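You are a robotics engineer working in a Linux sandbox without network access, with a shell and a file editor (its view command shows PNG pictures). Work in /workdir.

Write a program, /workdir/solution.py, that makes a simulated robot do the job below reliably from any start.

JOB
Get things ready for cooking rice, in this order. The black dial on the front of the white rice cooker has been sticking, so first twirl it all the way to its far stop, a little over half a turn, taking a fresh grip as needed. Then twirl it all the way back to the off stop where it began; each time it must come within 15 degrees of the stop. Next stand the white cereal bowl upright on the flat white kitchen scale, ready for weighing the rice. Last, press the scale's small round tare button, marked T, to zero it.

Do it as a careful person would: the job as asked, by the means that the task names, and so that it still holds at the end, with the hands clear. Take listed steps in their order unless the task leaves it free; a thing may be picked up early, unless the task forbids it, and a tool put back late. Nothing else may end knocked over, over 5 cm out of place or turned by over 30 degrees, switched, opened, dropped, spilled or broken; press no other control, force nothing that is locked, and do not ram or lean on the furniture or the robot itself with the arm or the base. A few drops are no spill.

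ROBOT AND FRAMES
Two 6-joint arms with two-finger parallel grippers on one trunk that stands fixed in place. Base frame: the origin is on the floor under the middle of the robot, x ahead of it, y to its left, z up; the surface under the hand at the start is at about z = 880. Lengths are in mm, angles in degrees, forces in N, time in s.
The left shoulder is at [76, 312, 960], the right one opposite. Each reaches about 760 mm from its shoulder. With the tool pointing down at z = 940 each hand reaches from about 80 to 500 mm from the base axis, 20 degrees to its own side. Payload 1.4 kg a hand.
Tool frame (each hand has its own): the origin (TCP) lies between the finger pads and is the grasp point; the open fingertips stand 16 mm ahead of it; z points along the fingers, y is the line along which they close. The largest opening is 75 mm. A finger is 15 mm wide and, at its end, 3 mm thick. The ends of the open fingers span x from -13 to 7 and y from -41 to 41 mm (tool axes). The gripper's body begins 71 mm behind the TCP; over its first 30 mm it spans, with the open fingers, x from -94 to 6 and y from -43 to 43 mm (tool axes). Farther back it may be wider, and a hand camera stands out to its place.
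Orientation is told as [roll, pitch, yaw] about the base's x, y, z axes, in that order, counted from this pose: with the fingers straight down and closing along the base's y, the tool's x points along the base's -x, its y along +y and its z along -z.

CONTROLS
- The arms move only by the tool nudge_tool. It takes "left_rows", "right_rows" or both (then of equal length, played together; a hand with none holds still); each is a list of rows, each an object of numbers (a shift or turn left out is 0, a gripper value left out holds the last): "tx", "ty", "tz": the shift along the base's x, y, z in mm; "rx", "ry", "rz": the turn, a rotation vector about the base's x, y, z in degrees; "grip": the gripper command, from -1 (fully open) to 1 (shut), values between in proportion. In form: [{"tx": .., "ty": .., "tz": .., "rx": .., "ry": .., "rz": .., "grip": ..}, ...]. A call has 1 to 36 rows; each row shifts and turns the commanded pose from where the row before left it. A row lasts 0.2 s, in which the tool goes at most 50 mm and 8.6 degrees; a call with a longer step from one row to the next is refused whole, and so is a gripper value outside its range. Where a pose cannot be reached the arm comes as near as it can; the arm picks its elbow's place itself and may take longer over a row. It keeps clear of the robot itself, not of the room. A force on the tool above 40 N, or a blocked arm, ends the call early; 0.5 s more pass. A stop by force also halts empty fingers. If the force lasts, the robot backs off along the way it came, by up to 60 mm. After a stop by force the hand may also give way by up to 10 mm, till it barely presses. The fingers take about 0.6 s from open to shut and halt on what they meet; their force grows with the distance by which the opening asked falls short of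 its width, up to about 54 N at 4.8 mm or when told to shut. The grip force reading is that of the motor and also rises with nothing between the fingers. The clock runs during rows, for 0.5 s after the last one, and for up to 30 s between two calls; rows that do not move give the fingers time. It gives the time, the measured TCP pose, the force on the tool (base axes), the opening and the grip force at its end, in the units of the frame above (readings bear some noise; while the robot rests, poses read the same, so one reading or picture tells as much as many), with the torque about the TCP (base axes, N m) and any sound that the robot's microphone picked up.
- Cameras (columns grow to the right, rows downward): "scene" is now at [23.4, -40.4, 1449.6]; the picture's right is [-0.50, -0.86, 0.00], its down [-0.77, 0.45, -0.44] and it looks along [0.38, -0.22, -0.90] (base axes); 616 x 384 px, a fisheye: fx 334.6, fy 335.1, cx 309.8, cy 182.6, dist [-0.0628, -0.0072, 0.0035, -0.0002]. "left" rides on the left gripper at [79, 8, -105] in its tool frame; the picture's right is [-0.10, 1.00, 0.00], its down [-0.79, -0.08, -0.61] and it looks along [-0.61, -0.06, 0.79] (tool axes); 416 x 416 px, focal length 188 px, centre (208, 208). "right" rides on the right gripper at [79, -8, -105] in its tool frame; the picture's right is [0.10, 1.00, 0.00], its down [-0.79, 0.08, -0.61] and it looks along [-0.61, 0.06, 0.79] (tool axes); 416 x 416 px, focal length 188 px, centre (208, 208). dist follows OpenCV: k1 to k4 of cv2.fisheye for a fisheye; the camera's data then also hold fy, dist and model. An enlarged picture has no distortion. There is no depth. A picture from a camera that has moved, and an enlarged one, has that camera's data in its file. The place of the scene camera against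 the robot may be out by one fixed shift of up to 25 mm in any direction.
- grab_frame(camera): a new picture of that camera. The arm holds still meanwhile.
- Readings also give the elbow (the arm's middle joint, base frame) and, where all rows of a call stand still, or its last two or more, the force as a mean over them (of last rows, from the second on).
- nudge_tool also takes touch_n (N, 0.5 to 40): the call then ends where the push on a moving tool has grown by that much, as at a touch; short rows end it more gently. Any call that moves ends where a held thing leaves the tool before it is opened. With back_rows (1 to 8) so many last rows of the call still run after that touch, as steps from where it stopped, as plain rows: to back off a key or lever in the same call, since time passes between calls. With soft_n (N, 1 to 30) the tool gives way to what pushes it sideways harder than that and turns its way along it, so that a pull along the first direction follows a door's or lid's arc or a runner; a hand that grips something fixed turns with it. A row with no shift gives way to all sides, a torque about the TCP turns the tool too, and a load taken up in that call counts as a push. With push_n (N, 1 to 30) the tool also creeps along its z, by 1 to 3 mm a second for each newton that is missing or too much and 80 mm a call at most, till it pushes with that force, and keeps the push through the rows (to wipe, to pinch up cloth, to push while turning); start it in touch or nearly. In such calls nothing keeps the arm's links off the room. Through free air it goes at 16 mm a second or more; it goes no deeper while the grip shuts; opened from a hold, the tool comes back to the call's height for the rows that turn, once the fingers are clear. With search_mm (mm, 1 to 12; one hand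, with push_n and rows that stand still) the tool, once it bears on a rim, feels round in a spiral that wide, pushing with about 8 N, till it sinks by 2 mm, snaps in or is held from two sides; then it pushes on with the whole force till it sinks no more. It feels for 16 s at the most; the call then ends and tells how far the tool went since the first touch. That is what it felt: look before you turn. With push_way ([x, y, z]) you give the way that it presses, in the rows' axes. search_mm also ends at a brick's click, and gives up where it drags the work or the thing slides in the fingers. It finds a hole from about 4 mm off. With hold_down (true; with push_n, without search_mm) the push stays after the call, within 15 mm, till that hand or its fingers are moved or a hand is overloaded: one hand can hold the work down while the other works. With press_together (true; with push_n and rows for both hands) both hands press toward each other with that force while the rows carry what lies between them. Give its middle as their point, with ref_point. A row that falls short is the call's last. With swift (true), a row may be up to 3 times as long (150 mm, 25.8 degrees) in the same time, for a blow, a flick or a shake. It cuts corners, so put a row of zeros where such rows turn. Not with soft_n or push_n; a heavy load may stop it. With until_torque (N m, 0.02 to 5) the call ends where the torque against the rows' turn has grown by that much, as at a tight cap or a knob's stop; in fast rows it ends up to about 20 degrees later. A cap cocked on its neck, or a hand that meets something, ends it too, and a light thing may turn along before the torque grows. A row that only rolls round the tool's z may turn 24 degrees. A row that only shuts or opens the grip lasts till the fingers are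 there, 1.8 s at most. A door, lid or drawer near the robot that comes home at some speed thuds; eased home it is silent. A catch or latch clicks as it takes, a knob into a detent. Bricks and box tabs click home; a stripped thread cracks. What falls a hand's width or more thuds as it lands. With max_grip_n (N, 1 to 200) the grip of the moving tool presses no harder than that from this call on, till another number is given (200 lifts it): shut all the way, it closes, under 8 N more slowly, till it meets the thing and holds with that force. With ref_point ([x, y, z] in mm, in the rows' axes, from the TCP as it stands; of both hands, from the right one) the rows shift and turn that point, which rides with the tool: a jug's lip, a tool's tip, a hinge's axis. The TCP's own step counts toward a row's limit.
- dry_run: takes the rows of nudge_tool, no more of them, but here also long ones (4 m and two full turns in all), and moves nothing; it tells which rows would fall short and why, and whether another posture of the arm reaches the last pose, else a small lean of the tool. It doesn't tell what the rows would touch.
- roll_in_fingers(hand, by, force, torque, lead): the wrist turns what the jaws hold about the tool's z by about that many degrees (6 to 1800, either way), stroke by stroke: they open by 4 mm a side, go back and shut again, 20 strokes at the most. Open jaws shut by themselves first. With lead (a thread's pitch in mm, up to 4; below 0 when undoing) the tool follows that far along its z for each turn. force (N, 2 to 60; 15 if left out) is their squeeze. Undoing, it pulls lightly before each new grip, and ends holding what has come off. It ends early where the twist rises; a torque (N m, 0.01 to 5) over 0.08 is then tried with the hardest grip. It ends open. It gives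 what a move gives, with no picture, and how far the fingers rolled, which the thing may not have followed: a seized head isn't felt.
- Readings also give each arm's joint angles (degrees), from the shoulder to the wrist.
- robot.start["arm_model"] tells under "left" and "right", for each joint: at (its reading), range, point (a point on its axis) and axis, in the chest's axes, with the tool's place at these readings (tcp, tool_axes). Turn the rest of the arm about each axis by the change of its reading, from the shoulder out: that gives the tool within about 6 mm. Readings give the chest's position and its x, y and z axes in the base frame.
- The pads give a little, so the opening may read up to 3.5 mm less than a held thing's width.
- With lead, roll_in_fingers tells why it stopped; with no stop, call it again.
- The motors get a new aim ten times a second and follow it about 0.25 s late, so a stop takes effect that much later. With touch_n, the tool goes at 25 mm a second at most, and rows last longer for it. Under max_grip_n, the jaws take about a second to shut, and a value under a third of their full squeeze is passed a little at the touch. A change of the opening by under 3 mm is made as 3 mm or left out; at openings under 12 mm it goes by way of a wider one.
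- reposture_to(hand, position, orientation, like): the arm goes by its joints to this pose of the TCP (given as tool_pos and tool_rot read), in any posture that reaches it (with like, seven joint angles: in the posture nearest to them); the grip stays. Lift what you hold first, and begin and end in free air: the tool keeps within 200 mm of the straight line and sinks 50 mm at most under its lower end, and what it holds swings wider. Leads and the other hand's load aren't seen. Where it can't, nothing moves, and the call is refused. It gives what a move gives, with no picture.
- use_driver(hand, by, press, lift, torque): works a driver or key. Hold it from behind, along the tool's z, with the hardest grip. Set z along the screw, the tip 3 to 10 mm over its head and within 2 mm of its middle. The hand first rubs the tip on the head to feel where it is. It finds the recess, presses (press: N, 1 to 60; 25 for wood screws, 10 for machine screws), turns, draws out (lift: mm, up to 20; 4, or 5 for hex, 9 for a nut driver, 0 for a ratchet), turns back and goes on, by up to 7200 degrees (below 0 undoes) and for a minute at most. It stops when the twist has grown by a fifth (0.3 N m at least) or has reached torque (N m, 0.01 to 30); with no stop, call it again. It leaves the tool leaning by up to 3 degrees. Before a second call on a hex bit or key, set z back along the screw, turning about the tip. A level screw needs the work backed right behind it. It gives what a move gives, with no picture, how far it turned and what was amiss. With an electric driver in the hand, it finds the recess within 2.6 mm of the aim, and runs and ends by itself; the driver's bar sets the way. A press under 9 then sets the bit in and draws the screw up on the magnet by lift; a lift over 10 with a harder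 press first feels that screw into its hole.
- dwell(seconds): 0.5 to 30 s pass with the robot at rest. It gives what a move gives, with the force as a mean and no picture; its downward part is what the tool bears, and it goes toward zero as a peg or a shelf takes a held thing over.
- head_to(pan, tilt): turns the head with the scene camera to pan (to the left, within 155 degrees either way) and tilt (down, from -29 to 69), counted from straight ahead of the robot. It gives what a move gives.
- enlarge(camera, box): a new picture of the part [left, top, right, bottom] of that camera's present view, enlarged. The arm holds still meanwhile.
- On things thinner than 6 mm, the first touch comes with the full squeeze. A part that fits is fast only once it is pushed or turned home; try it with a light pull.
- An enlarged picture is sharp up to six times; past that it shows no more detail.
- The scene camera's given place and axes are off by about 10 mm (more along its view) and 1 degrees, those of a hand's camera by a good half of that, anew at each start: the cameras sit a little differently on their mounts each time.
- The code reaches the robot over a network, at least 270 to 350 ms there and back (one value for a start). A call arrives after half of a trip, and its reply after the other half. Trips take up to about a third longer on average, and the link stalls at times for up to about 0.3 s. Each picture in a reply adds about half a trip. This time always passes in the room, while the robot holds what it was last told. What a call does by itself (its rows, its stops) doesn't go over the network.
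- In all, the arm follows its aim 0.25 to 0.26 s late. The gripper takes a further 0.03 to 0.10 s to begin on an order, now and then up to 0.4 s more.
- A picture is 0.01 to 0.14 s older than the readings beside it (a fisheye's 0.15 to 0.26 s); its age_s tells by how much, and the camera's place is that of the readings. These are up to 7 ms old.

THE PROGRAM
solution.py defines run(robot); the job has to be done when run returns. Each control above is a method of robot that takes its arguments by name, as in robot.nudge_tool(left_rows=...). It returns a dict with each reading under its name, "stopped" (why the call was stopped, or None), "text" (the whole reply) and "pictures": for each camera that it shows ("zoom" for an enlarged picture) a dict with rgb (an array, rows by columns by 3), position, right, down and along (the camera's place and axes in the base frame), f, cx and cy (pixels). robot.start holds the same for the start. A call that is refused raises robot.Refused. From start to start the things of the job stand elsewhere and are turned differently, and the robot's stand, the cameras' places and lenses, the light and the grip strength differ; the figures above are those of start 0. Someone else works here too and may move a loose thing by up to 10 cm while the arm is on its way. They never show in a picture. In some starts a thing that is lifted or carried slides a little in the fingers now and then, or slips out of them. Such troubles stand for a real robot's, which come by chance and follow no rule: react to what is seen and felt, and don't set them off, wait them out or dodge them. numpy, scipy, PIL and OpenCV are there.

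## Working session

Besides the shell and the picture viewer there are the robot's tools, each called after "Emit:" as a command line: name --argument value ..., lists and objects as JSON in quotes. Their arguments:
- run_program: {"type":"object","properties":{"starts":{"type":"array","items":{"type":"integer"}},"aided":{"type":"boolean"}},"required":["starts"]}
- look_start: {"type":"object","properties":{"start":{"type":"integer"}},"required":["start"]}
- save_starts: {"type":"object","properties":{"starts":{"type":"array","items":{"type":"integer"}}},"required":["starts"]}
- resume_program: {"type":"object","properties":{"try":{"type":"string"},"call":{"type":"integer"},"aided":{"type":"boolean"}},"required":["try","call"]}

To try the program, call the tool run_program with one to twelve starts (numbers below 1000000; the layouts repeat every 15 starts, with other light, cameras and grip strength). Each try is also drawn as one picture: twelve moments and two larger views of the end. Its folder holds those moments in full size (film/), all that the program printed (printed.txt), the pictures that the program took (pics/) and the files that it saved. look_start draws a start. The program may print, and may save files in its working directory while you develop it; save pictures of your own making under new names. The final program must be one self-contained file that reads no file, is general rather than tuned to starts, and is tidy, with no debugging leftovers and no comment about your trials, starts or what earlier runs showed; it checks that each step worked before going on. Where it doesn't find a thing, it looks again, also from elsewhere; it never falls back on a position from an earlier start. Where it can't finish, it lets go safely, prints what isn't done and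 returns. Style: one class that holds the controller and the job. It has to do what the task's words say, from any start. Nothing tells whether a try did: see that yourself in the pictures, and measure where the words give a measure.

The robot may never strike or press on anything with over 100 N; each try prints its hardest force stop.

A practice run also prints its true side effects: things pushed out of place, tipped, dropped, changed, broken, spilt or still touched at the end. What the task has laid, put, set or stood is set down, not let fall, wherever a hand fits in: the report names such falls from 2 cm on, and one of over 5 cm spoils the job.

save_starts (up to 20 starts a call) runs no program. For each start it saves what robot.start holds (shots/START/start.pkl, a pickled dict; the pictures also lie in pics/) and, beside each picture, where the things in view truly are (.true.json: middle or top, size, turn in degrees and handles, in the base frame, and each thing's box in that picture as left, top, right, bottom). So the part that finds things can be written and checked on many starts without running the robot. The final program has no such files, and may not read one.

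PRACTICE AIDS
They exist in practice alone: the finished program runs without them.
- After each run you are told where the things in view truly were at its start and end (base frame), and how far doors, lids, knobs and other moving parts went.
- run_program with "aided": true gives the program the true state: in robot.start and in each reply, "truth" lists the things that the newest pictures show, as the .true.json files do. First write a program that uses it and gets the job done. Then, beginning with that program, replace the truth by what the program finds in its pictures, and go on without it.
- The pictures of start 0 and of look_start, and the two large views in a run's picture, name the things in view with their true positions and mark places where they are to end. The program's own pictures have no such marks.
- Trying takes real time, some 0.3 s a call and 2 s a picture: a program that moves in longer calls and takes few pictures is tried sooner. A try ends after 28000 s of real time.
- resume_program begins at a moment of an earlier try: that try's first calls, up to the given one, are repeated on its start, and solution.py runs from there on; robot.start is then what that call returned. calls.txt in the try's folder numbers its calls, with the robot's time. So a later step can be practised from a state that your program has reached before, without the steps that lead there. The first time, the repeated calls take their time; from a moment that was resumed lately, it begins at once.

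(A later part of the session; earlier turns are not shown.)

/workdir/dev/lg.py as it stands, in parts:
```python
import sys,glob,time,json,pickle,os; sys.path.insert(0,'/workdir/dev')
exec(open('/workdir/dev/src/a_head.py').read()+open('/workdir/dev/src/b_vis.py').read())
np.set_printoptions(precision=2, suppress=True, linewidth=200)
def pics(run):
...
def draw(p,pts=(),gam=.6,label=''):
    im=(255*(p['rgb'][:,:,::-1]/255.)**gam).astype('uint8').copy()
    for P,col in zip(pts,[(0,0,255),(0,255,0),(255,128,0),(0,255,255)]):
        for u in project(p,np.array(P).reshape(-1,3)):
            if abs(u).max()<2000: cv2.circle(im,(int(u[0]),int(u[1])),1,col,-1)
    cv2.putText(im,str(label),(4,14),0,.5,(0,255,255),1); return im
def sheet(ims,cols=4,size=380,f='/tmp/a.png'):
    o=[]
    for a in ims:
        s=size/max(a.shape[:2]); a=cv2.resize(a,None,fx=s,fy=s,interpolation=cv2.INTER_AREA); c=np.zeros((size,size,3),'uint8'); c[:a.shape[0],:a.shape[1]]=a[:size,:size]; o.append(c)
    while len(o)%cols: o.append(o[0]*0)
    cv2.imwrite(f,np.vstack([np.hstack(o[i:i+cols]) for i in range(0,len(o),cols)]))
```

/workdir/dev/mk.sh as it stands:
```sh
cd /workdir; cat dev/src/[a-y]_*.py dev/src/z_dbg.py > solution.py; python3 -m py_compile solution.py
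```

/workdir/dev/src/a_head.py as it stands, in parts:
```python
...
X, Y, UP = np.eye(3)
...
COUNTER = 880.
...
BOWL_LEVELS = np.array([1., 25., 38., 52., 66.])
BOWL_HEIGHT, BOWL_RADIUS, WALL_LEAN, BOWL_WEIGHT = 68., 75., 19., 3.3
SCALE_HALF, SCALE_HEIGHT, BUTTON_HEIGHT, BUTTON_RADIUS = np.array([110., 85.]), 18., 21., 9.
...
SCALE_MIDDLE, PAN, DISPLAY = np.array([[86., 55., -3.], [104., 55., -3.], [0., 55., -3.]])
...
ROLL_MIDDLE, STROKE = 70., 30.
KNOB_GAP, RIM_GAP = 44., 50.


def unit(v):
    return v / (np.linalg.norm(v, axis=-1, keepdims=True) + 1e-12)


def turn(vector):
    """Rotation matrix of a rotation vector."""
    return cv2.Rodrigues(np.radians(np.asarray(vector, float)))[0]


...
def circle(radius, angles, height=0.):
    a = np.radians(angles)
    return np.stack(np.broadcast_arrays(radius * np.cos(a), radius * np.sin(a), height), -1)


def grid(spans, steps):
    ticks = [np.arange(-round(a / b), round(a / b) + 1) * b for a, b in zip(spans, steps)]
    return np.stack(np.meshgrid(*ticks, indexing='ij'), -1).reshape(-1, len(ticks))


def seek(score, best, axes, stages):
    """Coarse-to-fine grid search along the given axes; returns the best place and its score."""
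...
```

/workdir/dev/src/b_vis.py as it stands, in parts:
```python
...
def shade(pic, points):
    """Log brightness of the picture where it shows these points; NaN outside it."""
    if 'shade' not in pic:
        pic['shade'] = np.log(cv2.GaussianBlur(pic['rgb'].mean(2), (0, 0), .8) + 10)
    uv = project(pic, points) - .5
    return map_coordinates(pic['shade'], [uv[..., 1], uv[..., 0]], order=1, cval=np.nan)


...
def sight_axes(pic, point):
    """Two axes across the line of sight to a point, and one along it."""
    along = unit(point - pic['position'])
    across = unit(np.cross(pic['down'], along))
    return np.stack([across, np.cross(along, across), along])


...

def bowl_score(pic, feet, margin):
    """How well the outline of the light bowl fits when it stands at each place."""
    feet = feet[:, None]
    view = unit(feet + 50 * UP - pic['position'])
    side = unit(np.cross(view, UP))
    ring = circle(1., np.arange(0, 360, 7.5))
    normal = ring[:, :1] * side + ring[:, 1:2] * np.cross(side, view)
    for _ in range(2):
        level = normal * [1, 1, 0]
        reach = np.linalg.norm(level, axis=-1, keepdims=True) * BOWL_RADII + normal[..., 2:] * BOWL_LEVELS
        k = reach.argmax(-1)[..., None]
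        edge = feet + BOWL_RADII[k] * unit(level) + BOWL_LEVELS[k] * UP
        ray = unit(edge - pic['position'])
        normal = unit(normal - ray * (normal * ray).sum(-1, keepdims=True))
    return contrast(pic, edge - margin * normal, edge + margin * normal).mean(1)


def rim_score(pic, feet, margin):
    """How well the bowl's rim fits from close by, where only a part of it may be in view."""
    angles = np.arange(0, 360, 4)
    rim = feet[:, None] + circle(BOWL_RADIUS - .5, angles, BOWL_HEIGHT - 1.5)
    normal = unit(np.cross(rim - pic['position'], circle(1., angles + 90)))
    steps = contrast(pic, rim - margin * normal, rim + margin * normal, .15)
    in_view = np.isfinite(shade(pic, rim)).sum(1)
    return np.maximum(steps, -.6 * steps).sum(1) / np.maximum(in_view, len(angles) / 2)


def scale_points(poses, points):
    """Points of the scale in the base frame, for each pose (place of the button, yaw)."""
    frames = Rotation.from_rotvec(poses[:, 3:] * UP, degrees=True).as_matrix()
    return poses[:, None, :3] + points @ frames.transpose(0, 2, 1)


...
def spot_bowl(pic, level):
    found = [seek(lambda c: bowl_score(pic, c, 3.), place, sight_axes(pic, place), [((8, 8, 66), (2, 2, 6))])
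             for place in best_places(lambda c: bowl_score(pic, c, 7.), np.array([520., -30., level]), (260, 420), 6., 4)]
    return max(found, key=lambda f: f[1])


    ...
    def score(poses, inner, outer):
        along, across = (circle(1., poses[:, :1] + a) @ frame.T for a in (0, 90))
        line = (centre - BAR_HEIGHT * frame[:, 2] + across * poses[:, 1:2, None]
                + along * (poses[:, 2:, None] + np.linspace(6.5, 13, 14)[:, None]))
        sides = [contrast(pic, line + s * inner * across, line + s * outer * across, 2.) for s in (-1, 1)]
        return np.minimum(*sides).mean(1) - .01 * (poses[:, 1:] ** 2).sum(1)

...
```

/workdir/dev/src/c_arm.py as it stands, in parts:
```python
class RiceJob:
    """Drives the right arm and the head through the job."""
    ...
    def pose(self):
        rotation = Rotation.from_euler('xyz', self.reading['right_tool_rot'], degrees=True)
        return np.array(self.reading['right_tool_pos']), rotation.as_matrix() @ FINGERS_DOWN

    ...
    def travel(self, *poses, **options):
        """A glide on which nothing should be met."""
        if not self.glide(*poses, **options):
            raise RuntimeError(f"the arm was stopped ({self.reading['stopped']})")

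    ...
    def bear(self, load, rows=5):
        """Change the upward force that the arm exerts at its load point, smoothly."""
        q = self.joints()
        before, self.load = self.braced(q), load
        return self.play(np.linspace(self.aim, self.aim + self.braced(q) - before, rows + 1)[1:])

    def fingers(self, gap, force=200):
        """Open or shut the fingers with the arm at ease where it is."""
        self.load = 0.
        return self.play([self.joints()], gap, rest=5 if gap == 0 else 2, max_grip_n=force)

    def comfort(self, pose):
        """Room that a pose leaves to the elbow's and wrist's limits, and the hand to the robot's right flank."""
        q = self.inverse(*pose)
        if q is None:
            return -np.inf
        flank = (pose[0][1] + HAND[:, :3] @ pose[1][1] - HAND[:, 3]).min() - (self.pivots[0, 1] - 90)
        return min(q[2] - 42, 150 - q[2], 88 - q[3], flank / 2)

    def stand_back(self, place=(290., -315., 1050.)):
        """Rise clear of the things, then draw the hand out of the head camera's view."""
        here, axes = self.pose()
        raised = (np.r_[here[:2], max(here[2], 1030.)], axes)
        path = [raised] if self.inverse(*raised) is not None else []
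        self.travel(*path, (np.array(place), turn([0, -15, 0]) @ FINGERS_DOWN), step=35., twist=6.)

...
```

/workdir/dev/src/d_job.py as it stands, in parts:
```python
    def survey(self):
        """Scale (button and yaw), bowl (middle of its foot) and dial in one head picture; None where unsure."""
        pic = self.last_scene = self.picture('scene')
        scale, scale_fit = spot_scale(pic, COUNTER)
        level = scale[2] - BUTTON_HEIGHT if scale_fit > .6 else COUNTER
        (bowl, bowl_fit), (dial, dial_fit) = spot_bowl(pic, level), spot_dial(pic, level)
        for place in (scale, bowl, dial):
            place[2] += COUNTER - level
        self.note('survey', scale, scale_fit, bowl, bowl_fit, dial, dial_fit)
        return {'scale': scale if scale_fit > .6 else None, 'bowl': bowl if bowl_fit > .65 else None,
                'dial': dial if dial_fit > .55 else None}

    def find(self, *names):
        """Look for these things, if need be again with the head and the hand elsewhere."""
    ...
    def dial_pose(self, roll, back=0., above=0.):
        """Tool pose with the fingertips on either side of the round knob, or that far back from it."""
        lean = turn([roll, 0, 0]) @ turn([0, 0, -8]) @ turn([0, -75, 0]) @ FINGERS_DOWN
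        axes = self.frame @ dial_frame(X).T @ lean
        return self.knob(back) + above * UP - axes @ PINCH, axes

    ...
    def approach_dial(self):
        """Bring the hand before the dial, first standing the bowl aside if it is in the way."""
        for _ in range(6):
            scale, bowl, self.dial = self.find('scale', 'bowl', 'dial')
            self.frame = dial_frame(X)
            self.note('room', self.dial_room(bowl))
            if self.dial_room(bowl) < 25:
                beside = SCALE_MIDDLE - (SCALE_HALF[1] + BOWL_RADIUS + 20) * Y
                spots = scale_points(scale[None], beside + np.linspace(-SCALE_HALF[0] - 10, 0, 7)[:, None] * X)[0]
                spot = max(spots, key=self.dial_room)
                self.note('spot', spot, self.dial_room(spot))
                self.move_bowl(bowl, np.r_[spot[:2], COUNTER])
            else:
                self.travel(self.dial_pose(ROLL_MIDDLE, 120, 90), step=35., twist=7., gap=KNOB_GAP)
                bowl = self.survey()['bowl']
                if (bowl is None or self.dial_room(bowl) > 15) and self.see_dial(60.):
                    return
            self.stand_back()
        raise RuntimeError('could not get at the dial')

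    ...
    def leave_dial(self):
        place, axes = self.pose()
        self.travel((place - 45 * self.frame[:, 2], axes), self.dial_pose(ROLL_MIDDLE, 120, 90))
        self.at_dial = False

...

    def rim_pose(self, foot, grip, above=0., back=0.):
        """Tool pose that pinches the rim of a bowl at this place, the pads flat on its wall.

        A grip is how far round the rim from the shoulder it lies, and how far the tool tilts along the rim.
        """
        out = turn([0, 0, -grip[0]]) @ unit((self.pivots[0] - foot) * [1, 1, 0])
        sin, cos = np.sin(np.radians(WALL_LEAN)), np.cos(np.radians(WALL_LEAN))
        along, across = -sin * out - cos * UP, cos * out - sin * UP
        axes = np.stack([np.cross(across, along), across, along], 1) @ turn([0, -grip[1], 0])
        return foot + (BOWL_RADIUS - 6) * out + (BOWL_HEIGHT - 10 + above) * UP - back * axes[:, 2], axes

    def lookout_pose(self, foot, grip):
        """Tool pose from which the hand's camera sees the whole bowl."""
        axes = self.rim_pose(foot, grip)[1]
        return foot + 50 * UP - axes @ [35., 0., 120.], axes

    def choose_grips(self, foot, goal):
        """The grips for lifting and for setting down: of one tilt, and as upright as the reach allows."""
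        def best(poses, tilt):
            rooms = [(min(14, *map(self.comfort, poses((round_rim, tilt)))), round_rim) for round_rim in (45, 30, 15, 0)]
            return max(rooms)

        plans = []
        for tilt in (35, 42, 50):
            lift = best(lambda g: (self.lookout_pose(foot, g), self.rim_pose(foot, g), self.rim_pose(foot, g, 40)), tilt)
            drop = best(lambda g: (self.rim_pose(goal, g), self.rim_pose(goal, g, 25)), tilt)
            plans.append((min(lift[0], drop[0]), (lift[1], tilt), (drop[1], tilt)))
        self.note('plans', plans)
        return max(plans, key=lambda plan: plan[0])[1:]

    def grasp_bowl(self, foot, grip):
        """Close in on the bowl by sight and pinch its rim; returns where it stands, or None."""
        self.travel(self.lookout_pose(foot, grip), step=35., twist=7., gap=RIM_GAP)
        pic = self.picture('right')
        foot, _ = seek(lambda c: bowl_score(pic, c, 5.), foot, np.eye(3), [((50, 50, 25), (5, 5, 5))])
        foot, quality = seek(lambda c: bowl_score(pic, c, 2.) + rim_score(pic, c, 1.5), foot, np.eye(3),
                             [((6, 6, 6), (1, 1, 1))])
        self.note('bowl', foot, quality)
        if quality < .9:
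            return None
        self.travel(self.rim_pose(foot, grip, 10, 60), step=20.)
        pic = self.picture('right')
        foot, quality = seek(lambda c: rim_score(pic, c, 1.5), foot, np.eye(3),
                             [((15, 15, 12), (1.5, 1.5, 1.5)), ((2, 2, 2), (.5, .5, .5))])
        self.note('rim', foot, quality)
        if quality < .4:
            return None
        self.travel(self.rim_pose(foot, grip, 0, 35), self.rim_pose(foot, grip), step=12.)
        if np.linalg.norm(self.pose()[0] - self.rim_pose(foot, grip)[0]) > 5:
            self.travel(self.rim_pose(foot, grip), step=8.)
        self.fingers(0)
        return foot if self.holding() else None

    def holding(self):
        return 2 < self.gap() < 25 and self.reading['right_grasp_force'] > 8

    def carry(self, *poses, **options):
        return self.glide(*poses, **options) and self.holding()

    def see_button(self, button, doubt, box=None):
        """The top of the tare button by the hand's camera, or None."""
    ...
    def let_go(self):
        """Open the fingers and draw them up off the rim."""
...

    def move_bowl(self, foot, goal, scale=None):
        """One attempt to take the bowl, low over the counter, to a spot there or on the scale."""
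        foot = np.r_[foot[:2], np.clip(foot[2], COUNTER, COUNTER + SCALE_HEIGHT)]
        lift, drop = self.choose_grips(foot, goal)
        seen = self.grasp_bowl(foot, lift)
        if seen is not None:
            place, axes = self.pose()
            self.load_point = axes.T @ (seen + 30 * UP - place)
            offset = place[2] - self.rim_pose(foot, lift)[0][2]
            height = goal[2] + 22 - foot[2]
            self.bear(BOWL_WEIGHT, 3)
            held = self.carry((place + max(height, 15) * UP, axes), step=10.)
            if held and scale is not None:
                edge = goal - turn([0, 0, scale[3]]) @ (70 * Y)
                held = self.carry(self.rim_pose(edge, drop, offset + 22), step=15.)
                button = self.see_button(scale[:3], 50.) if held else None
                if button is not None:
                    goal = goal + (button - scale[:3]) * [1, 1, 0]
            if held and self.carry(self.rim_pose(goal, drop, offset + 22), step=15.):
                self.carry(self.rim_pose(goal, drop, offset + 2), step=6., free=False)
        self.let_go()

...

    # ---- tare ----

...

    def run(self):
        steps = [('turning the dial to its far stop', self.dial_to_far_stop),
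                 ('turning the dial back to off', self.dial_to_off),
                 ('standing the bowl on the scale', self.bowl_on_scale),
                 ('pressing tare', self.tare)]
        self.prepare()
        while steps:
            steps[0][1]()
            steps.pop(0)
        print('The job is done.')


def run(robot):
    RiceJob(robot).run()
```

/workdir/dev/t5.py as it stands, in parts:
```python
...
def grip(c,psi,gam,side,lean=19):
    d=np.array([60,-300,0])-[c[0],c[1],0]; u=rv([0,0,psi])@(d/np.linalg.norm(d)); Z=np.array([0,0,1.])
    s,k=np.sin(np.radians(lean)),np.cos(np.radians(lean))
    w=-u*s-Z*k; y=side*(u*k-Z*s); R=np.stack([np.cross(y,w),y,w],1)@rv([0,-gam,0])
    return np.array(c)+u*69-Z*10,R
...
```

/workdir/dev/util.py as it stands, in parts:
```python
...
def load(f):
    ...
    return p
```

View /tmp/a.png

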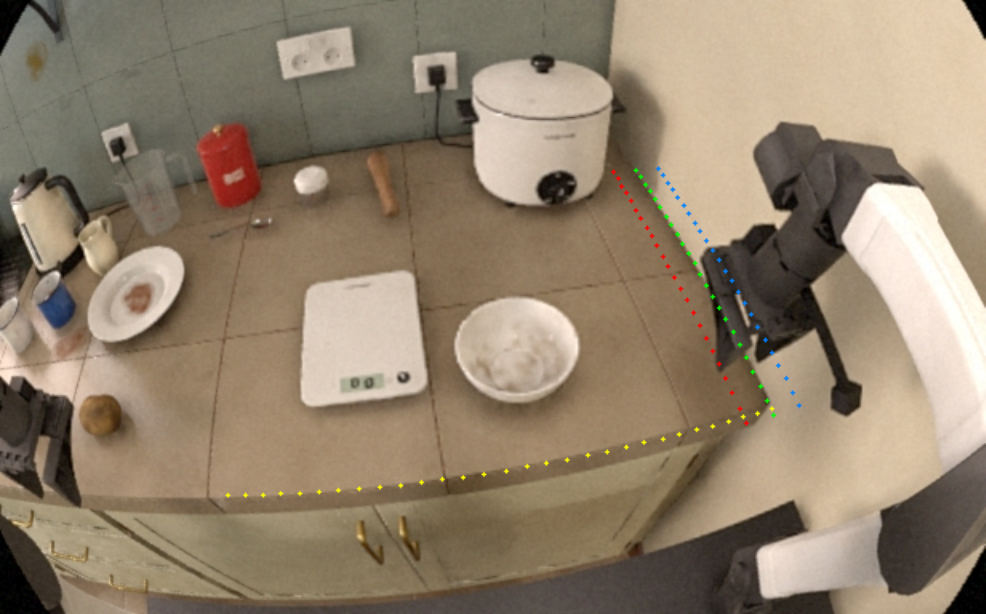

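```bash
cd /workdir; python3 - <<'E'
def sub(f,*pairs):
    s=open(f).read()
    for a,b in pairs:
        assert s.count(a)==1,(f,a,s.count(a)); s=s.replace(a,b)
    open(f,'w').write(s)
def cut(f,a,b,new):
    s=open(f).read(); i=s.index(a); j=s.index(b,i); open(f,'w').write(s[:i]+new+s[j:])
open('dev/ed.py','w').write('''def sub(f,*pairs):
    f='/workdir/dev/src/'+f; s=open(f).read()
    for a,b in pairs:
        assert s.count(a)==1,(f,a,s.count(a)); s=s.replace(a,b)
    open(f,'w').write(s)
def cut(f,a,b,new):
    f='/workdir/dev/src/'+f; s=open(f).read(); i=s.index(a); j=s.index(b,i); open(f,'w').write(s[:i]+new+s[j:])
''')
V='dev/src/b_vis.py'; J='dev/src/d_job.py'; A='dev/src/c_arm.py'
sub(V,('def bowl_score(','def outline_score('),('def scale_points','''def bowl_score(pic, feet, margin):
    return (outline_score(pic, feet, margin) + rim_score(pic, feet, .8 * margin)) / 2


def scale_points'''),("sight_axes(pic, place), [((8, 8, 66), (2, 2, 6))])","sight_axes(pic, place), [((8, 8, 54), (2, 2, 6))])"),("(260, 420), 6., 4)]","(260, 420), 6., 6)]"))
sub(A,("(self.pivots[0, 1] - 90)","(self.pivots[0, 1] - 115)"))
sub(J,("scale_fit > .6 else COUNTER","scale_fit > .55 else COUNTER"),("scale_fit > .6 else None, 'bowl': bowl if bowl_fit > .65","scale_fit > .55 else None, 'bowl': bowl if bowl_fit > .54"),
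 ("bowl_score(pic, c, 2.) + rim_score(pic, c, 1.5), foot, np.eye(3),\n                             [((6, 6, 6), (1, 1, 1))])","bowl_score(pic, c, 2.), foot, np.eye(3), [((6, 6, 6), (1, 1, 1))])"),("if quality < .9:","if quality < .5:"),
 ("bowl_score(pic, c, 5.), foot, np.eye(3), [((50, 50, 25), (5, 5, 5))])","bowl_score(pic, c, 5.), foot, np.eye(3), [((50, 50, 25), (5, 5, 5))])"))
cut(J,"                beside = SCALE_MIDDLE -","            else:\n                self.travel(self.dial_pose(ROLL_MIDDLE, 120","                self.park_bowl(bowl, scale)\n")
cut(J,"    def rim_pose","    def lookout_pose",'''    def rim_pose(self, foot, grip, above=0., back=0.):
        """Tool pose that pinches the rim of a bowl at this place, the pads flat on its wall.

        A grip is how far round the rim from the shoulder it lies (to the left, or below 0 to the right)
        and how far the tool tilts along the rim.
        """
        out = turn([0, 0, -grip[0]]) @ unit((self.pivots[0] - foot) * [1, 1, 0])
        sin, cos = np.sin(np.radians(WALL_LEAN)), np.cos(np.radians(WALL_LEAN))
        along, across = -sin * out - cos * UP, np.sign(grip[0]) * (cos * out - sin * UP)
        axes = np.stack([np.cross(across, along), across, along], 1) @ turn([0, -grip[1], 0])
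        return foot + (BOWL_RADIUS - 6) * out + (BOWL_HEIGHT - 10 + above) * UP - back * axes[:, 2], axes

''')
cut(J,"    def choose_grips","    def grasp_bowl",'''    def plan_grips(self, foot, goal, sides):
        """The comfort and the grips for lifting and setting down: of one side and tilt, as upright as may be."""
        def best(side, tilt, poses):
            grips = [(side * round_rim, tilt) for round_rim in (45, 30, 15)]
            return max(((min(12, *map(self.comfort, poses(grip))), grip) for grip in grips), key=lambda pair: pair[0])

        plans = []
        for side in sides:
            for tilt in (35, 42, 50):
                lift = best(side, tilt, lambda g: (self.lookout_pose(foot, g), self.rim_pose(foot, g, 40)))
                drop = best(side, tilt, lambda g: (self.rim_pose(goal, g), self.rim_pose(goal, g, 25)))
                plans.append((min(lift[0], drop[0]), lift[1], drop[1]))
        plan = max(plans, key=lambda plan: plan[0])
        self.note('plan', foot, goal, float(plan[0]), plan[1:])
        return plan

''')
cut(J,"    def move_bowl","    # ---- tare",'''    def move_bowl(self, foot, goal, lift, drop, scale=None):
        """One attempt to take the bowl, low over the counter, to a spot there or on the scale."""
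        seen = self.grasp_bowl(foot, lift)
        if seen is not None:
            place, axes = self.pose()
            shift = place - self.rim_pose(foot, lift)[0]
            shift = shift * [1, 1, 0] if np.linalg.norm(shift[:2]) < 45 else np.zeros(3)
            level = place[2] - self.rim_pose(foot, lift)[0][2]
            self.load_point = axes.T @ (seen + 30 * UP - place)
            self.bear(BOWL_WEIGHT, 3)
            held = self.carry((place + (goal[2] + CLEARANCE - foot[2]) * UP, axes), step=10.)
            if held and scale is not None:
                edge = goal + shift - turn([0, 0, scale[3]]) @ (70 * Y)
                held = self.carry(self.rim_pose(edge, drop, level + CLEARANCE), step=15.)
                button = self.see_button(scale[:3] + shift, 50.) if held else None
                if button is not None:
                    shift = (button - scale[:3]) * [1, 1, 0]
            if held and self.carry(self.rim_pose(goal + shift, drop, level + CLEARANCE), step=15.):
                self.carry(self.rim_pose(goal + shift, drop, level + 2), step=6., free=False)
        self.let_go()

    def park_bowl(self, bowl, scale):
        """Stand the bowl on the counter beside the scale, as far as may be from the work at the dial."""
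        beside = SCALE_MIDDLE - (SCALE_HALF[1] + BOWL_RADIUS + 20) * Y
        spots = scale_points(scale[None], beside + np.linspace(-SCALE_HALF[0], 0, 7)[:, None] * X)[0]
        spot = np.r_[max(spots, key=self.dial_room)[:2], COUNTER]
        self.move_bowl(bowl, spot, *self.plan_grips(bowl, spot, (1, -1))[1:])

    def bowl_on_scale(self):
        for attempt in range(8):
            scale, bowl = self.find('scale', 'bowl')
            pan = scale_points(scale[None], PAN[None])[0, 0]
            self.note('off pan', bowl - pan)
            if np.linalg.norm((bowl - pan)[:2]) < 22 + 2 * attempt:
                return
            if attempt < 7:
                comfort, lift, drop = self.plan_grips(bowl, pan, (1,))
                if comfort < 3 and np.linalg.norm(bowl - pan) > 280:
                    self.park_bowl(bowl, scale)
                else:
                    self.move_bowl(bowl, pan, lift, drop, scale)
                self.stand_back()
        raise RuntimeError('the bowl is not on the middle of the scale')

''')
sub(J,("        self.note('survey'","""        on_scale = np.all(np.abs((bowl - scale[:3]) @ turn([0, 0, scale[3]]) - SCALE_MIDDLE)[:2] < SCALE_HALF)
        bowl[2] = COUNTER + SCALE_HEIGHT * on_scale
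        self.note('survey'"""))
cut(J,"    def run(self)","def run(robot)",'''    def withdraw(self):
        """After a failure: let go of whatever is held and take the hand away."""
        try:
            if self.at_dial:
                self.fingers(KNOB_GAP)
                self.leave_dial()
            elif self.holding():
                self.let_go()
            self.load = 0.
            self.stand_back()
        except (RuntimeError, self.robot.Refused) as error:
            print(f'The hand could not be drawn back: {error}.')

    def run(self):
        steps = [('getting the hand ready', self.prepare),
                 ('turning the dial to its far stop', self.dial_to_far_stop),
                 ('turning the dial back to off', self.dial_to_off),
                 ('standing the bowl on the scale', self.bowl_on_scale),
                 ('pressing tare', self.tare)]
        for k, (_, step) in enumerate(steps):
            try:
                step()
            except (RuntimeError, self.robot.Refused) as error:
                print(f"Stopped: {error}. Not done: {', '.join(name for name, _ in steps[k:])}.")
                self.withdraw()
                return
        print('The job is done.')


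''')
sub('dev/src/a_head.py',("KNOB_GAP, RIM_GAP = 44., 50.\n","KNOB_GAP, RIM_GAP = 44., 50.\n# The bowl is carried this far above the surface it is bound for.\nCLEARANCE = 20.\n"))
E
sh dev/mk.sh; cat > /tmp/t.py <<'E'
exec(open('/workdir/dev/lg.py').read())
exec(open('dev/src/c_arm.py').read()+open('dev/src/d_job.py').read())
RiceJob.note=lambda s,*a:print(*a)
class R: start=pickle.load(open('shots/5/start.pkl','rb'))
J=RiceJob(R)
for f,g in (([394,-143],[548,90,898]),([470,-90],[598,90,898]),([570,-168],[470,-90,880]),([543,-342],[420,-90,880]),([430,-256],[420,-90,880]),([430,-350],[420,-90,880]),([400,-285],[598,40,898]),([453,-285],[470,-140,880]),([670,-168],[470,-90,880]),([350,-100],[548,90,898])):
    J.plan_grips(np.r_[f,880.],np.array(g,float),(1,-1) if g[2]==880 else (1,))
E
python3 /tmp/t.py
```

```text
plan [ 394. -143.  880.] [548.  90. 898.] 12.0 ((45, 42), (45, 42))
plan [470. -90. 880.] [598.  90. 898.] 12.0 ((45, 50), (45, 50))
plan [ 570. -168.  880.] [470. -90. 880.] 12.0 ((45, 35), (45, 35))
plan [ 543. -342.  880.] [420. -90. 880.] 12.0 ((-15, 50), (-45, 50))
plan [ 430. -256.  880.] [420. -90. 880.] 12.0 ((45, 35), (45, 35))
plan [ 430. -350.  880.] [420. -90. 880.] 10.294532639352965 ((-15, 50), (-45, 50))
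plan [ 400. -285.  880.] [598.  40. 898.] 1.8483203386582971 ((45, 35), (30, 35))
plan [ 453. -285.  880.] [ 470. -140.  880.] 12.0 ((-15, 35), (-45, 35))
plan [ 670. -168.  880.] [470. -90. 880.] 12.0 ((45, 50), (45, 50))
plan [ 350. -100.  880.] [548.  90. 898.] 12.0 ((45, 42), (45, 42))
```

Emit:
run_program --starts '[1,6]'

```text
start 1: the program ran to its end; ended at 333 s after 184 calls; force stops 0; side effects: none; picture: runs/013_start1/film.png
truly, at the start (base frame, mm): rice cooker heat dial middle [743.0, -250.0, 932.0], turned to 210.0 degrees (shut 210.0, open 0.0); cereal bowl middle [524.0, -192.0, 914.0], turned -132.0 degrees; kitchen scale pan top [548.0, 90.0, 898.0], turned -90.0 degrees; kitchen scale tare button middle [444.0, 35.0, 899.0], slid to -0.0 (shut 0.0, open 2.0); potato middle [430.0, 530.0, 906.0], turned -90.0 degrees; kitchen scale middle [530.0, 90.0, 889.0], turned -90.0 degrees; rice cooker lid middle [873.0, -250.0, 1095.0], turned -90.0 degrees; rice cooker middle [873.0, -250.0, 975.0], turned -90.0 degrees
truly, at the end (base frame, mm): rice cooker heat dial middle [743.0, -250.0, 932.0], turned to 209.9 degrees (shut 210.0, open 0.0); cereal bowl middle [568.0, 101.0, 932.0], turned -106.0 degrees; kitchen scale pan top [548.0, 90.0, 898.0], turned -90.0 degrees; kitchen scale tare button middle [444.0, 35.0, 899.0], slid to -0.0 (shut 0.0, open 2.0); potato middle [430.0, 530.0, 906.0], turned -90.0 degrees; kitchen scale middle [530.0, 90.0, 889.0], turned -90.0 degrees; peeled garlic clove middle [430.0, 649.0, 885.0], turned -90.0 degrees
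truly, parts that move: rice cooker heat dial turns from 210 (shut) to 0 (open) degrees: 210 at the start, -0 to 210 on the way, 209.9 at the end; kitchen scale tare button slides from 0 (shut) to 2 (open) mm: -0 at the start, -0 to 2 on the way, -0 at the end; dial turns from 0 (shut) to 355 (open) degrees: 0 at the start, 0 to 0 on the way, 0 at the end
The job is done.

start 6: the program ran to its end; ended at 274 s after 147 calls; force stops 0; side effects: none; picture: runs/013_start6/film.png
truly, at the start (base frame, mm): rice cooker heat dial middle [793.0, -250.0, 932.0], turned to 210.0 degrees (shut 210.0, open 0.0); cereal bowl middle [570.0, -168.0, 914.0], turned 137.0 degrees; kitchen scale pan top [598.0, 90.0, 898.0], turned -90.0 degrees; kitchen scale tare button middle [494.0, 35.0, 899.0], slid to -0.0 (shut 0.0, open 2.0); potato middle [480.0, 530.0, 906.0], turned -90.0 degrees; kitchen scale middle [580.0, 90.0, 889.0], turned -90.0 degrees; pot cupboard left door middle [378.0, 356.0, 457.0], turned to 0.0 degrees (shut 0.0, open 105.0)
truly, at the end (base frame, mm): rice cooker heat dial middle [793.0, -250.0, 932.0], turned to 209.9 degrees (shut 210.0, open 0.0); cereal bowl middle [614.0, 106.0, 932.0], turned 154.0 degrees; kitchen scale pan top [598.0, 90.0, 898.0], turned -90.0 degrees; kitchen scale tare button middle [494.0, 35.0, 899.0], slid to -0.0 (shut 0.0, open 2.0); potato middle [480.0, 530.0, 906.0], turned -90.0 degrees; kitchen scale middle [580.0, 90.0, 889.0], turned -90.0 degrees; pot cupboard left door middle [378.0, 356.0, 457.0], turned to 0.0 degrees (shut 0.0, open 105.0)
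truly, parts that move: rice cooker heat dial turns from 210 (shut) to 0 (open) degrees: 210 at the start, -0 to 210 on the way, 209.9 at the end; kitchen scale tare button slides from 0 (shut) to 2 (open) mm: -0 at the start, -0 to 2 on the way, -0 at the end; pot cupboard left door turns from 0 (shut) to 105 (open) degrees: 0 at the start, 0 to 0 on the way, 0 at the end; dial turns from 0 (shut) to 355 (open) degrees: 0 at the start, 0 to 0 on the way, 0 at the end
The job is done.
```

```bash
cd /workdir; cat > dev/br.sh <<'E'
# brief log without the dial strokes
for d in "$@"; do echo "== $d"; grep -vE '^ +(\.|glide)| dial \[| miss |gripped|turned|HEAR.*click' /workdir/runs/$d/log.txt | sed 's/  */ /g' | cut -c1-170; done
E
sh dev/br.sh 013_start1 013_start6; L=runs/013_start6/log.txt; n=$(grep -n ' rim ' $L | tail -1 | cut -d: -f1); tail -n +$n $L | head -32 | sed 's/ M \[[^]]*\]//; s/  */ /g' | cut -c1-140
```

```text
== 013_start1
#3 tips [-0.59 0.44 2.35] 0.87
#5 survey [445.86 30.05 901. 0. ] 0.87 [ 511.74 -192.52 880. ] 0.92 [ 765. -258. 932.] 0.83
#5 room -17.00
#5 plan [ 511.74 -192.52 880. ] [421.86 -94.95 880. ] 12.00 ((45, 35), (45, 35))
#7 bowl [ 524.74 -185.52 896. ] 0.72
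#9 rim [ 508.74 -187.52 901.5 ] 0.80
#18 sank 1.90
#22 survey [445.86 30.05 901. 0. ] 0.87 [427.84 -96.33 880. ] 0.95 [ 765. -258. 932.] 0.83
#22 room 75.68
#24 survey [445.86 30.05 901. 0. ] 0.87 [427.84 -96.33 880. ] 0.95 [ 765. -258. 932.] 0.80
#138 survey [445.86 30.05 901. 0. ] 0.87 [427.84 -96.33 880. ] 0.95 [ 765. -258. 932.] 0.83
#138 off pan [-122.02 -181.38 -18. ]
#138 plan [427.84 -96.33 880. ] [549.86 85.05 898. ] 12.00 ((45, 42), (45, 42))
#140 bowl [433.84 -89.33 896. ] 0.66
#142 rim [430.84 -86.83 896.5 ] 0.67
#148 button [443.47 43.24 911.93] 0.59
#152 sank 1.70
#156 survey [445.86 30.05 901. 0. ] 0.73 [557.24 94.03 898. ] 0.73 [ 765. -258. 932.] 0.83
#156 off pan [7.38 8.98 0. ]
#157 survey [445.86 30.05 901. 0. ] 0.73 [557.24 94.03 898. ] 0.73 [ 765. -258. 932.] 0.83
#158 digits 48.00
#160 button [441.64 47.91 913.34] 0.55
#162 button [434.46 39.11 916.25] 0.79
#164 button [429.69 31.25 918.37] 0.67
#165 touch [-0.42 -1.31 -2.87]
#166 press [ -5.21 -5.47 -10.41]
#170 survey [445.74 28.07 901. 1. ] 0.73 [558.77 93.79 898. ] 0.73 [ 765. -258. 932.] 0.83
#171 digits 48.00
#173 button [443.26 49.36 911.73] 0.55
#175 button [431.57 37.14 918.87] 0.79
#177 button [441.38 42.84 909.15] 0.61
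#178 touch [-0.19 -1. -0.22]
#179 press [-1.35 -1.15 -2.75]
#183 survey [445.74 28.07 901. 1. ] 0.71 [558.77 93.79 898. ] 0.73 [ 765. -258. 932.] 0.83
#184 digits 28.00
== 013_start6
#3 tips [ 4.88 1.01 -3.6 ] 0.91
#5 survey [491.2 27.35 901. -1. ] 0.85 [ 543.62 -172.01 880. ] 0.90 [ 800. -266. 932.] 0.82
#5 room -17.00
#5 plan [ 543.62 -172.01 880. ] [465.02 -97.22 880. ] 12.00 ((45, 35), (45, 35))
#7 bowl [ 563.62 -171.01 870. ] 0.82
#9 rim [ 572.12 -175.51 873.5 ] 0.35
#12 survey [490.29 27.11 901. -1. ] 0.85 [ 476.55 -123.38 880. ] 0.94 [ 800. -266. 932.] 0.81
#12 room 53.09
#14 survey [490.29 27.11 901. -1. ] 0.85 [ 476.55 -123.38 880. ] 0.94 [ 800. -266. 932.] 0.80
#114 survey [487.62 26.98 901. -1. ] 0.85 [ 476.1 -122.53 880. ] 0.94 [ 795. -266. 932.] 0.80
#114 off pan [-116.47 -202.69 -18. ]
#114 plan [ 476.1 -122.53 880. ] [592.57 80.16 898. ] 12.00 ((45, 50), (45, 50))
#116 bowl [ 498.1 -122.53 864. ] 0.55
#118 rim [ 488.1 -112.53 866. ] 0.70
#124 button [490.78 45.65 890.62] 0.53
#128 sank 2.50
#132 survey [486.73 26.74 901. -2. ] 0.71 [597.85 94.2 898. ] 0.73 [ 790. -262. 932.] 0.80
#132 off pan [ 5.27 16.12 0. ]
#133 survey [487.62 26.98 901. -2. ] 0.71 [596.7 93.88 898. ] 0.74 [ 790. -262. 932.] 0.79
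#134 digits 48.50
#136 button [495.74 33.31 891.49] 0.72
#138 button [490.32 28.34 900.15] 0.83
#140 button [491.47 26.62 899.53] 0.75
#141 touch [-0.57 0.73 -1.33]
#142 press [-0.83 0.66 -4.21]
#146 survey [487.62 26.98 901. -2. ] 0.69 [596.7 93.88 898. ] 0.73 [ 795. -266. 932.] 0.82
#147 digits 28.50
#118 rim [ 488.1 -112.53 866. ] 0.70
 .119 t218 p [424.5, -88.1, 925.0] lag [ 0.25 0.78 -0.2 -0.95 0.12 0.68] F [-3.4, -2.8, -0.8] gap 50.20 0.10
 glide err [ 0.67 -0.68 1. ] [-0.31 -0.08 0.05] q [ 26. 4. 128. -0. 68. -42.]
 .120 t220 p [422.2, -90.0, 922.3] lag [ 0.07 0.01 -0.08 -0.75 -0.14 -0.32] F [0.4, 0.3, 0.1] gap 8.90 54.00
 .121 t221 p [423.4, -89.5, 924.2] lag [ 0.17 0.09 0.01 -0.47 0.14 -0.22] F [0.8, -0.5, -4.2] gap 8.90 53.70
 .122 t224 p [423.0, -90.6, 962.7] lag [ 0.18 -0.48 -0.42 0.36 -0.05 0.2 ] F [0.1, 0.1, -6.0] gap 8.90 53.70
 glide err [ 0.8 -0.6 2.4] [-0.01 -0.35 -0.26] q [ 26. 0. 122. 10. 69. -42.]
 .123 t227 p [536.1, 34.5, 960.9] lag [ 0.21 0.64 -0.33 0.53 -0.46 -0.39] F [-6.9, -4.6, -4.3] gap 8.90 53.90
 glide err [1.39 0.08 0.6 ] [ 0.01 -0.22 -0.19] q [ 32. 35. 77. 19. 68. -42.]
#124 button [490.78 45.65 890.62] 0.53
 .125 t230 p [528.1, 110.1, 962.8] lag [ 0.17 0.55 0.21 0.09 -0.15 -0.38] F [-0.7, -0.2, -2.7] gap 8.90 54.10
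 glide err [0.65 1.28 2.5 ] [ 0.22 -0.11 0.06] q [ 38. 46. 58. 27. 68. -42.]
 .126 t233 p [529.7, 110.4, 944.2] lag [-0.02 0.45 0.09 1.06 0.23 -0.22] F [1.3, -0.3, -2.2] gap 8.90 53.90
 glide err [2.25 1.58 1.9 ] [ 0.68 -0.77 -0.04] q [ 38. 46. 63. 21. 68. -42.]
 .127 t235 p [529.0, 110.0, 943.0] lag [-0.03 0.31 0.34 0.54 0.24 -0.15] F [-1.1, -1.2, 1.3] gap 8.90 53.90
 .128 t237 p [532.3, 112.9, 940.5] lag [ 0.07 1.14 0.88 0.62 0.34 -0.02] F [1.7, 0.9, 3.8] gap 8.90 53.80
 glide err [3.3 2.9 9.5] [ 1.24 -1.23 0.19] q [ 38. 46. 64. 18. 67. -42.]
#128 sank 2.50
 .129 t238 p [532.4, 112.3, 939.6] lag [ 0.02 0. -0.13 0.04 -0.13 -0.02] F [-2.7, -1.0, -1.1] gap 50.20 0.10
 .130 t241 p [515.4, 70.6, 982.9] lag [-0.05 -1.17 0.62 0.46 -0.22 -0.32] F [4.0, 3.6, 1.1] gap 50.20 0.20
 glide err [ 1.38 -0.78 -3.52] [-0.17 0.24 -0.11] q [ 35. 35. 73. 22. 65. -44.]
 .131 t246 p [289.6, -316.1, 1054.6] lag [-0.17 -0.33 0.15 -0. 0.01 0.05] F [2.6, 0.5, 0.7] gap 50.20 0.00
 glide err [-0.4 -1.1 4.6] [-0.38 -0.7 0.29] q [ -4. -11. 97. 79. 89. -4.]
#132 survey [486.73 26.74 901. -2. ] 0.71 [597.85 94.2 898. ] 0.73 [ 790. -262. 932.] 0.80
#132 off pan [ 5.27 16.12 0. ]
#133 survey [487.62 26.98 901. -2. ] 0.71 [596.7 93.88 898. ] 0.74 [ 790. -262. 932.] 0.79
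#134 digits 48.50
 .135 t254 p [448.4, -3.3, 1016.1] lag [ 0.19 0.23 0.15 -0.77 -0.36 -0.37] F [-8.1, -6.1, -3.0] gap 0.00 38.20
 glide err [ 1.22 0.65 -0.59] [-0.18 0.11 -0.07] q [37. 24. 73. 46. 90. 0.]
#136 button [495.74 33.31 891.49] 0.72
 .137 t257 p [490.6, 30.3, 946.6] lag [-0.05 0.35 0.15 -1.1 -0.19 -0.26] F [-8.1, -6.3, -1.8] gap 0.00 38.50
 glide err [-0.44 0.58 -0.57] [-0.12 0.41 -0.1 ] q [37. 37. 68. 37. 90. 0.]
```

```bash
cd /workdir; python3 - <<'E'
exec(open('dev/ed.py').read())
cut('b_vis.py','def rim_score','def bowl_score','''def ring_steps(pic, poses, radius, height, skirt, margin, soft):
    """How much brighter it is inside than outside a ring's edge, all round; NaN where that is out of view.

    A pose is a place, with or without the ring's slopes along x and y. The skirt is a wall below the near half.
    """
    ring = circle(radius, np.arange(0, 360, 5), height)
    edge = poses[:, None, :3] + ring
    if poses.shape[1] == 5:
        edge = edge + (poses[:, 3:] @ ring[:, :2].T)[..., None] * UP
    normal = unit(np.cross(edge - pic['position'], np.roll(edge, -1, 1) - np.roll(edge, 1, 1)))
    edge = edge - skirt * (normal[..., 2:] < 0) * UP
    return np.tanh((shade(pic, edge - margin * normal) - shade(pic, edge + margin * normal)) / soft)


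def rim_score(pic, poses, margin):
    """How well the bowl's rim fits, of which only a part may be in view."""
    steps = ring_steps(pic, poses, BOWL_RADIUS - .5, RIM_LEVEL, 0., margin, .2)
    in_view = np.isfinite(steps).sum(1)
    return np.nansum(np.maximum(steps, -.6 * steps), 1) / np.maximum(in_view, steps.shape[1] / 2)


def button_score(pic, poses, margin):
    return -np.nan_to_num(ring_steps(pic, poses, BUTTON_RADIUS, 0., 2.5, margin, 1.2)).mean(1)


def settle(score, pose, axes, steps):
    """Climb to the nearest peak of a score, trying all neighbours at the given steps, then at finer ones."""
    for fineness in (1, 2, 4):
        moves = grid(np.ones(len(steps)), np.ones(len(steps))) * steps / fineness @ axes
        for _ in range(12):
            scores = score(pose + moves)
            if scores.max() <= scores[len(moves) // 2]:
                break
            pose = pose + moves[scores.argmax()]
    return pose, scores.max()


def fit_ring(score, pic, pose, margins, steps):
    """Refine a ring's place and slopes; steps are across the view, along it, and in slope."""
    axes = np.eye(5)
    axes[:3, :3] = sight_axes(pic, pose[:3])
    for margin in margins:
        pose, quality = settle(lambda p: score(pic, p, margin) - 2 * (p[:, 3:] ** 2).sum(1), pose, axes,
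                               np.repeat(steps, (2, 1, 2)))
    return pose, quality


''')
sub('a_head.py',("BOWL_HEIGHT, BOWL_RADIUS, WALL_LEAN, BOWL_WEIGHT = 68., 75., 19., 3.3","BOWL_HEIGHT, RIM_LEVEL, BOWL_RADIUS, WALL_LEAN, BOWL_WEIGHT = 68., 66.5, 75., 19., 3.3"))
E
cat > /tmp/t.py <<'E'
exec(open('/workdir/dev/lg.py').read())
import re
ims=[]
for run in ('013_start1','013_start6'):
    P=pics(run)
    for l in open(glob.glob(f'runs/{run}/log.txt')[0]):
        m=re.match(r'#(\d+) (bowl|rim|button) \[(.*?)\] (.*)',l)
        if not m: continue
        p=P[int(m[1])]; c=np.r_[list(map(float,m[3].split())),0,0]; a=np.arange(0,360,15)
        if m[2]=='button':
            c[:3],_=seek(lambda c:button_score(p,c,1.5),c[:3],sight_axes(p,c[:3]),[((6,6,24),(1,1,6))])
            e,q=fit_ring(button_score,p,c,(1.,.4),(.4,3,.03)); r=circle(9,a)
        else: e,q=fit_ring(rim_score,p,c,(4.,2.,1.2),(2,3,.03)); r=circle(74.5,a,66.5)
        print(run,m[1],m[2],m[3],m[4],'->',e[:3].round(1),(e[3:]*57).round(1),round(q,2))
        ims.append(draw(p,[e[:3]+r+(r[:,:2]@e[3:])[:,None]*UP],gam=.9,label=m[1]))
sheet([i[:300,58:358] if 0 else i for i in ims],5,330)
E
python3 /tmp/t.py
```

```text
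013_start1 7 bowl  524.74 -185.52  896.   0.72 -> [ 524.9 -185.8  893.8] [2.6 2.1] 0.9
013_start1 9 rim  508.74 -187.52  901.5  0.80 -> [ 516.1 -186.4  897.9] [0.9 1.7] 0.76
013_start1 140 bowl 433.84 -89.33 896.   0.66 -> [434.2 -87.6 895.7] [1.3 1.3] 0.71
013_start1 142 rim 430.84 -86.83 896.5  0.67 -> [434.1 -85.  894.9] [1.3 2.1] 0.7
013_start1 148 button 443.47  43.24 911.93 0.59 -> [442.3  57.3 903.3] [ 1.3 -0.9] 0.27
013_start1 160 button 441.64  47.91 913.34 0.55 -> [457.1  65.  897.8] [ 0.  -1.3] 0.2
013_start1 162 button 434.46  39.11 916.25 0.79 -> [447.2  52.2 904.3] [0.9 2.1] 0.69
013_start1 164 button 429.69  31.25 918.37 0.67 -> [448.8  50.1 906.6] [0.9 2.6] 0.62
013_start1 173 button 443.26  49.36 911.73 0.55 -> [458.7  66.6 896.5] [ 0.4 -0.9] 0.2
013_start1 175 button 431.57  37.14 918.87 0.79 -> [446.2  51.7 905.2] [0.4 1.7] 0.69
013_start1 177 button 441.38  42.84 909.15 0.61 -> [448.9  50.1 906.7] [0.9 2.1] 0.62
013_start6 7 bowl  563.62 -171.01  870.   0.82 -> [ 564.5 -172.3  870.8] [-2.6  1.3] 0.93
013_start6 9 rim  572.12 -175.51  873.5  0.35 -> [ 560.5 -176.3  881.7] [-3.4  3. ] 0.28
013_start6 116 bowl  498.1  -122.53  864.   0.55 -> [ 498.3 -122.9  867.3] [-3.8  0.4] 0.72
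013_start6 118 rim  488.1  -112.53  866.   0.70 -> [ 474.4 -133.3  873.3] [-5.1  0. ] 0.82
013_start6 124 button 490.78  45.65 890.62 0.53 -> [489.7  49.9 890.7] [-3.8 -3. ] 0.34
013_start6 136 button 495.74  33.31 891.49 0.72 -> [510.1  45.2 876.3] [-0.9 -1.3] 0.3
013_start6 138 button 490.32  28.34 900.15 0.83 -> [499.2  36.9 892.9] [-2.1  0.4] 0.75
013_start6 140 button 491.47  26.62 899.53 0.75 -> [502.2  36.5 893.6] [-2.1  0.4] 0.67
```

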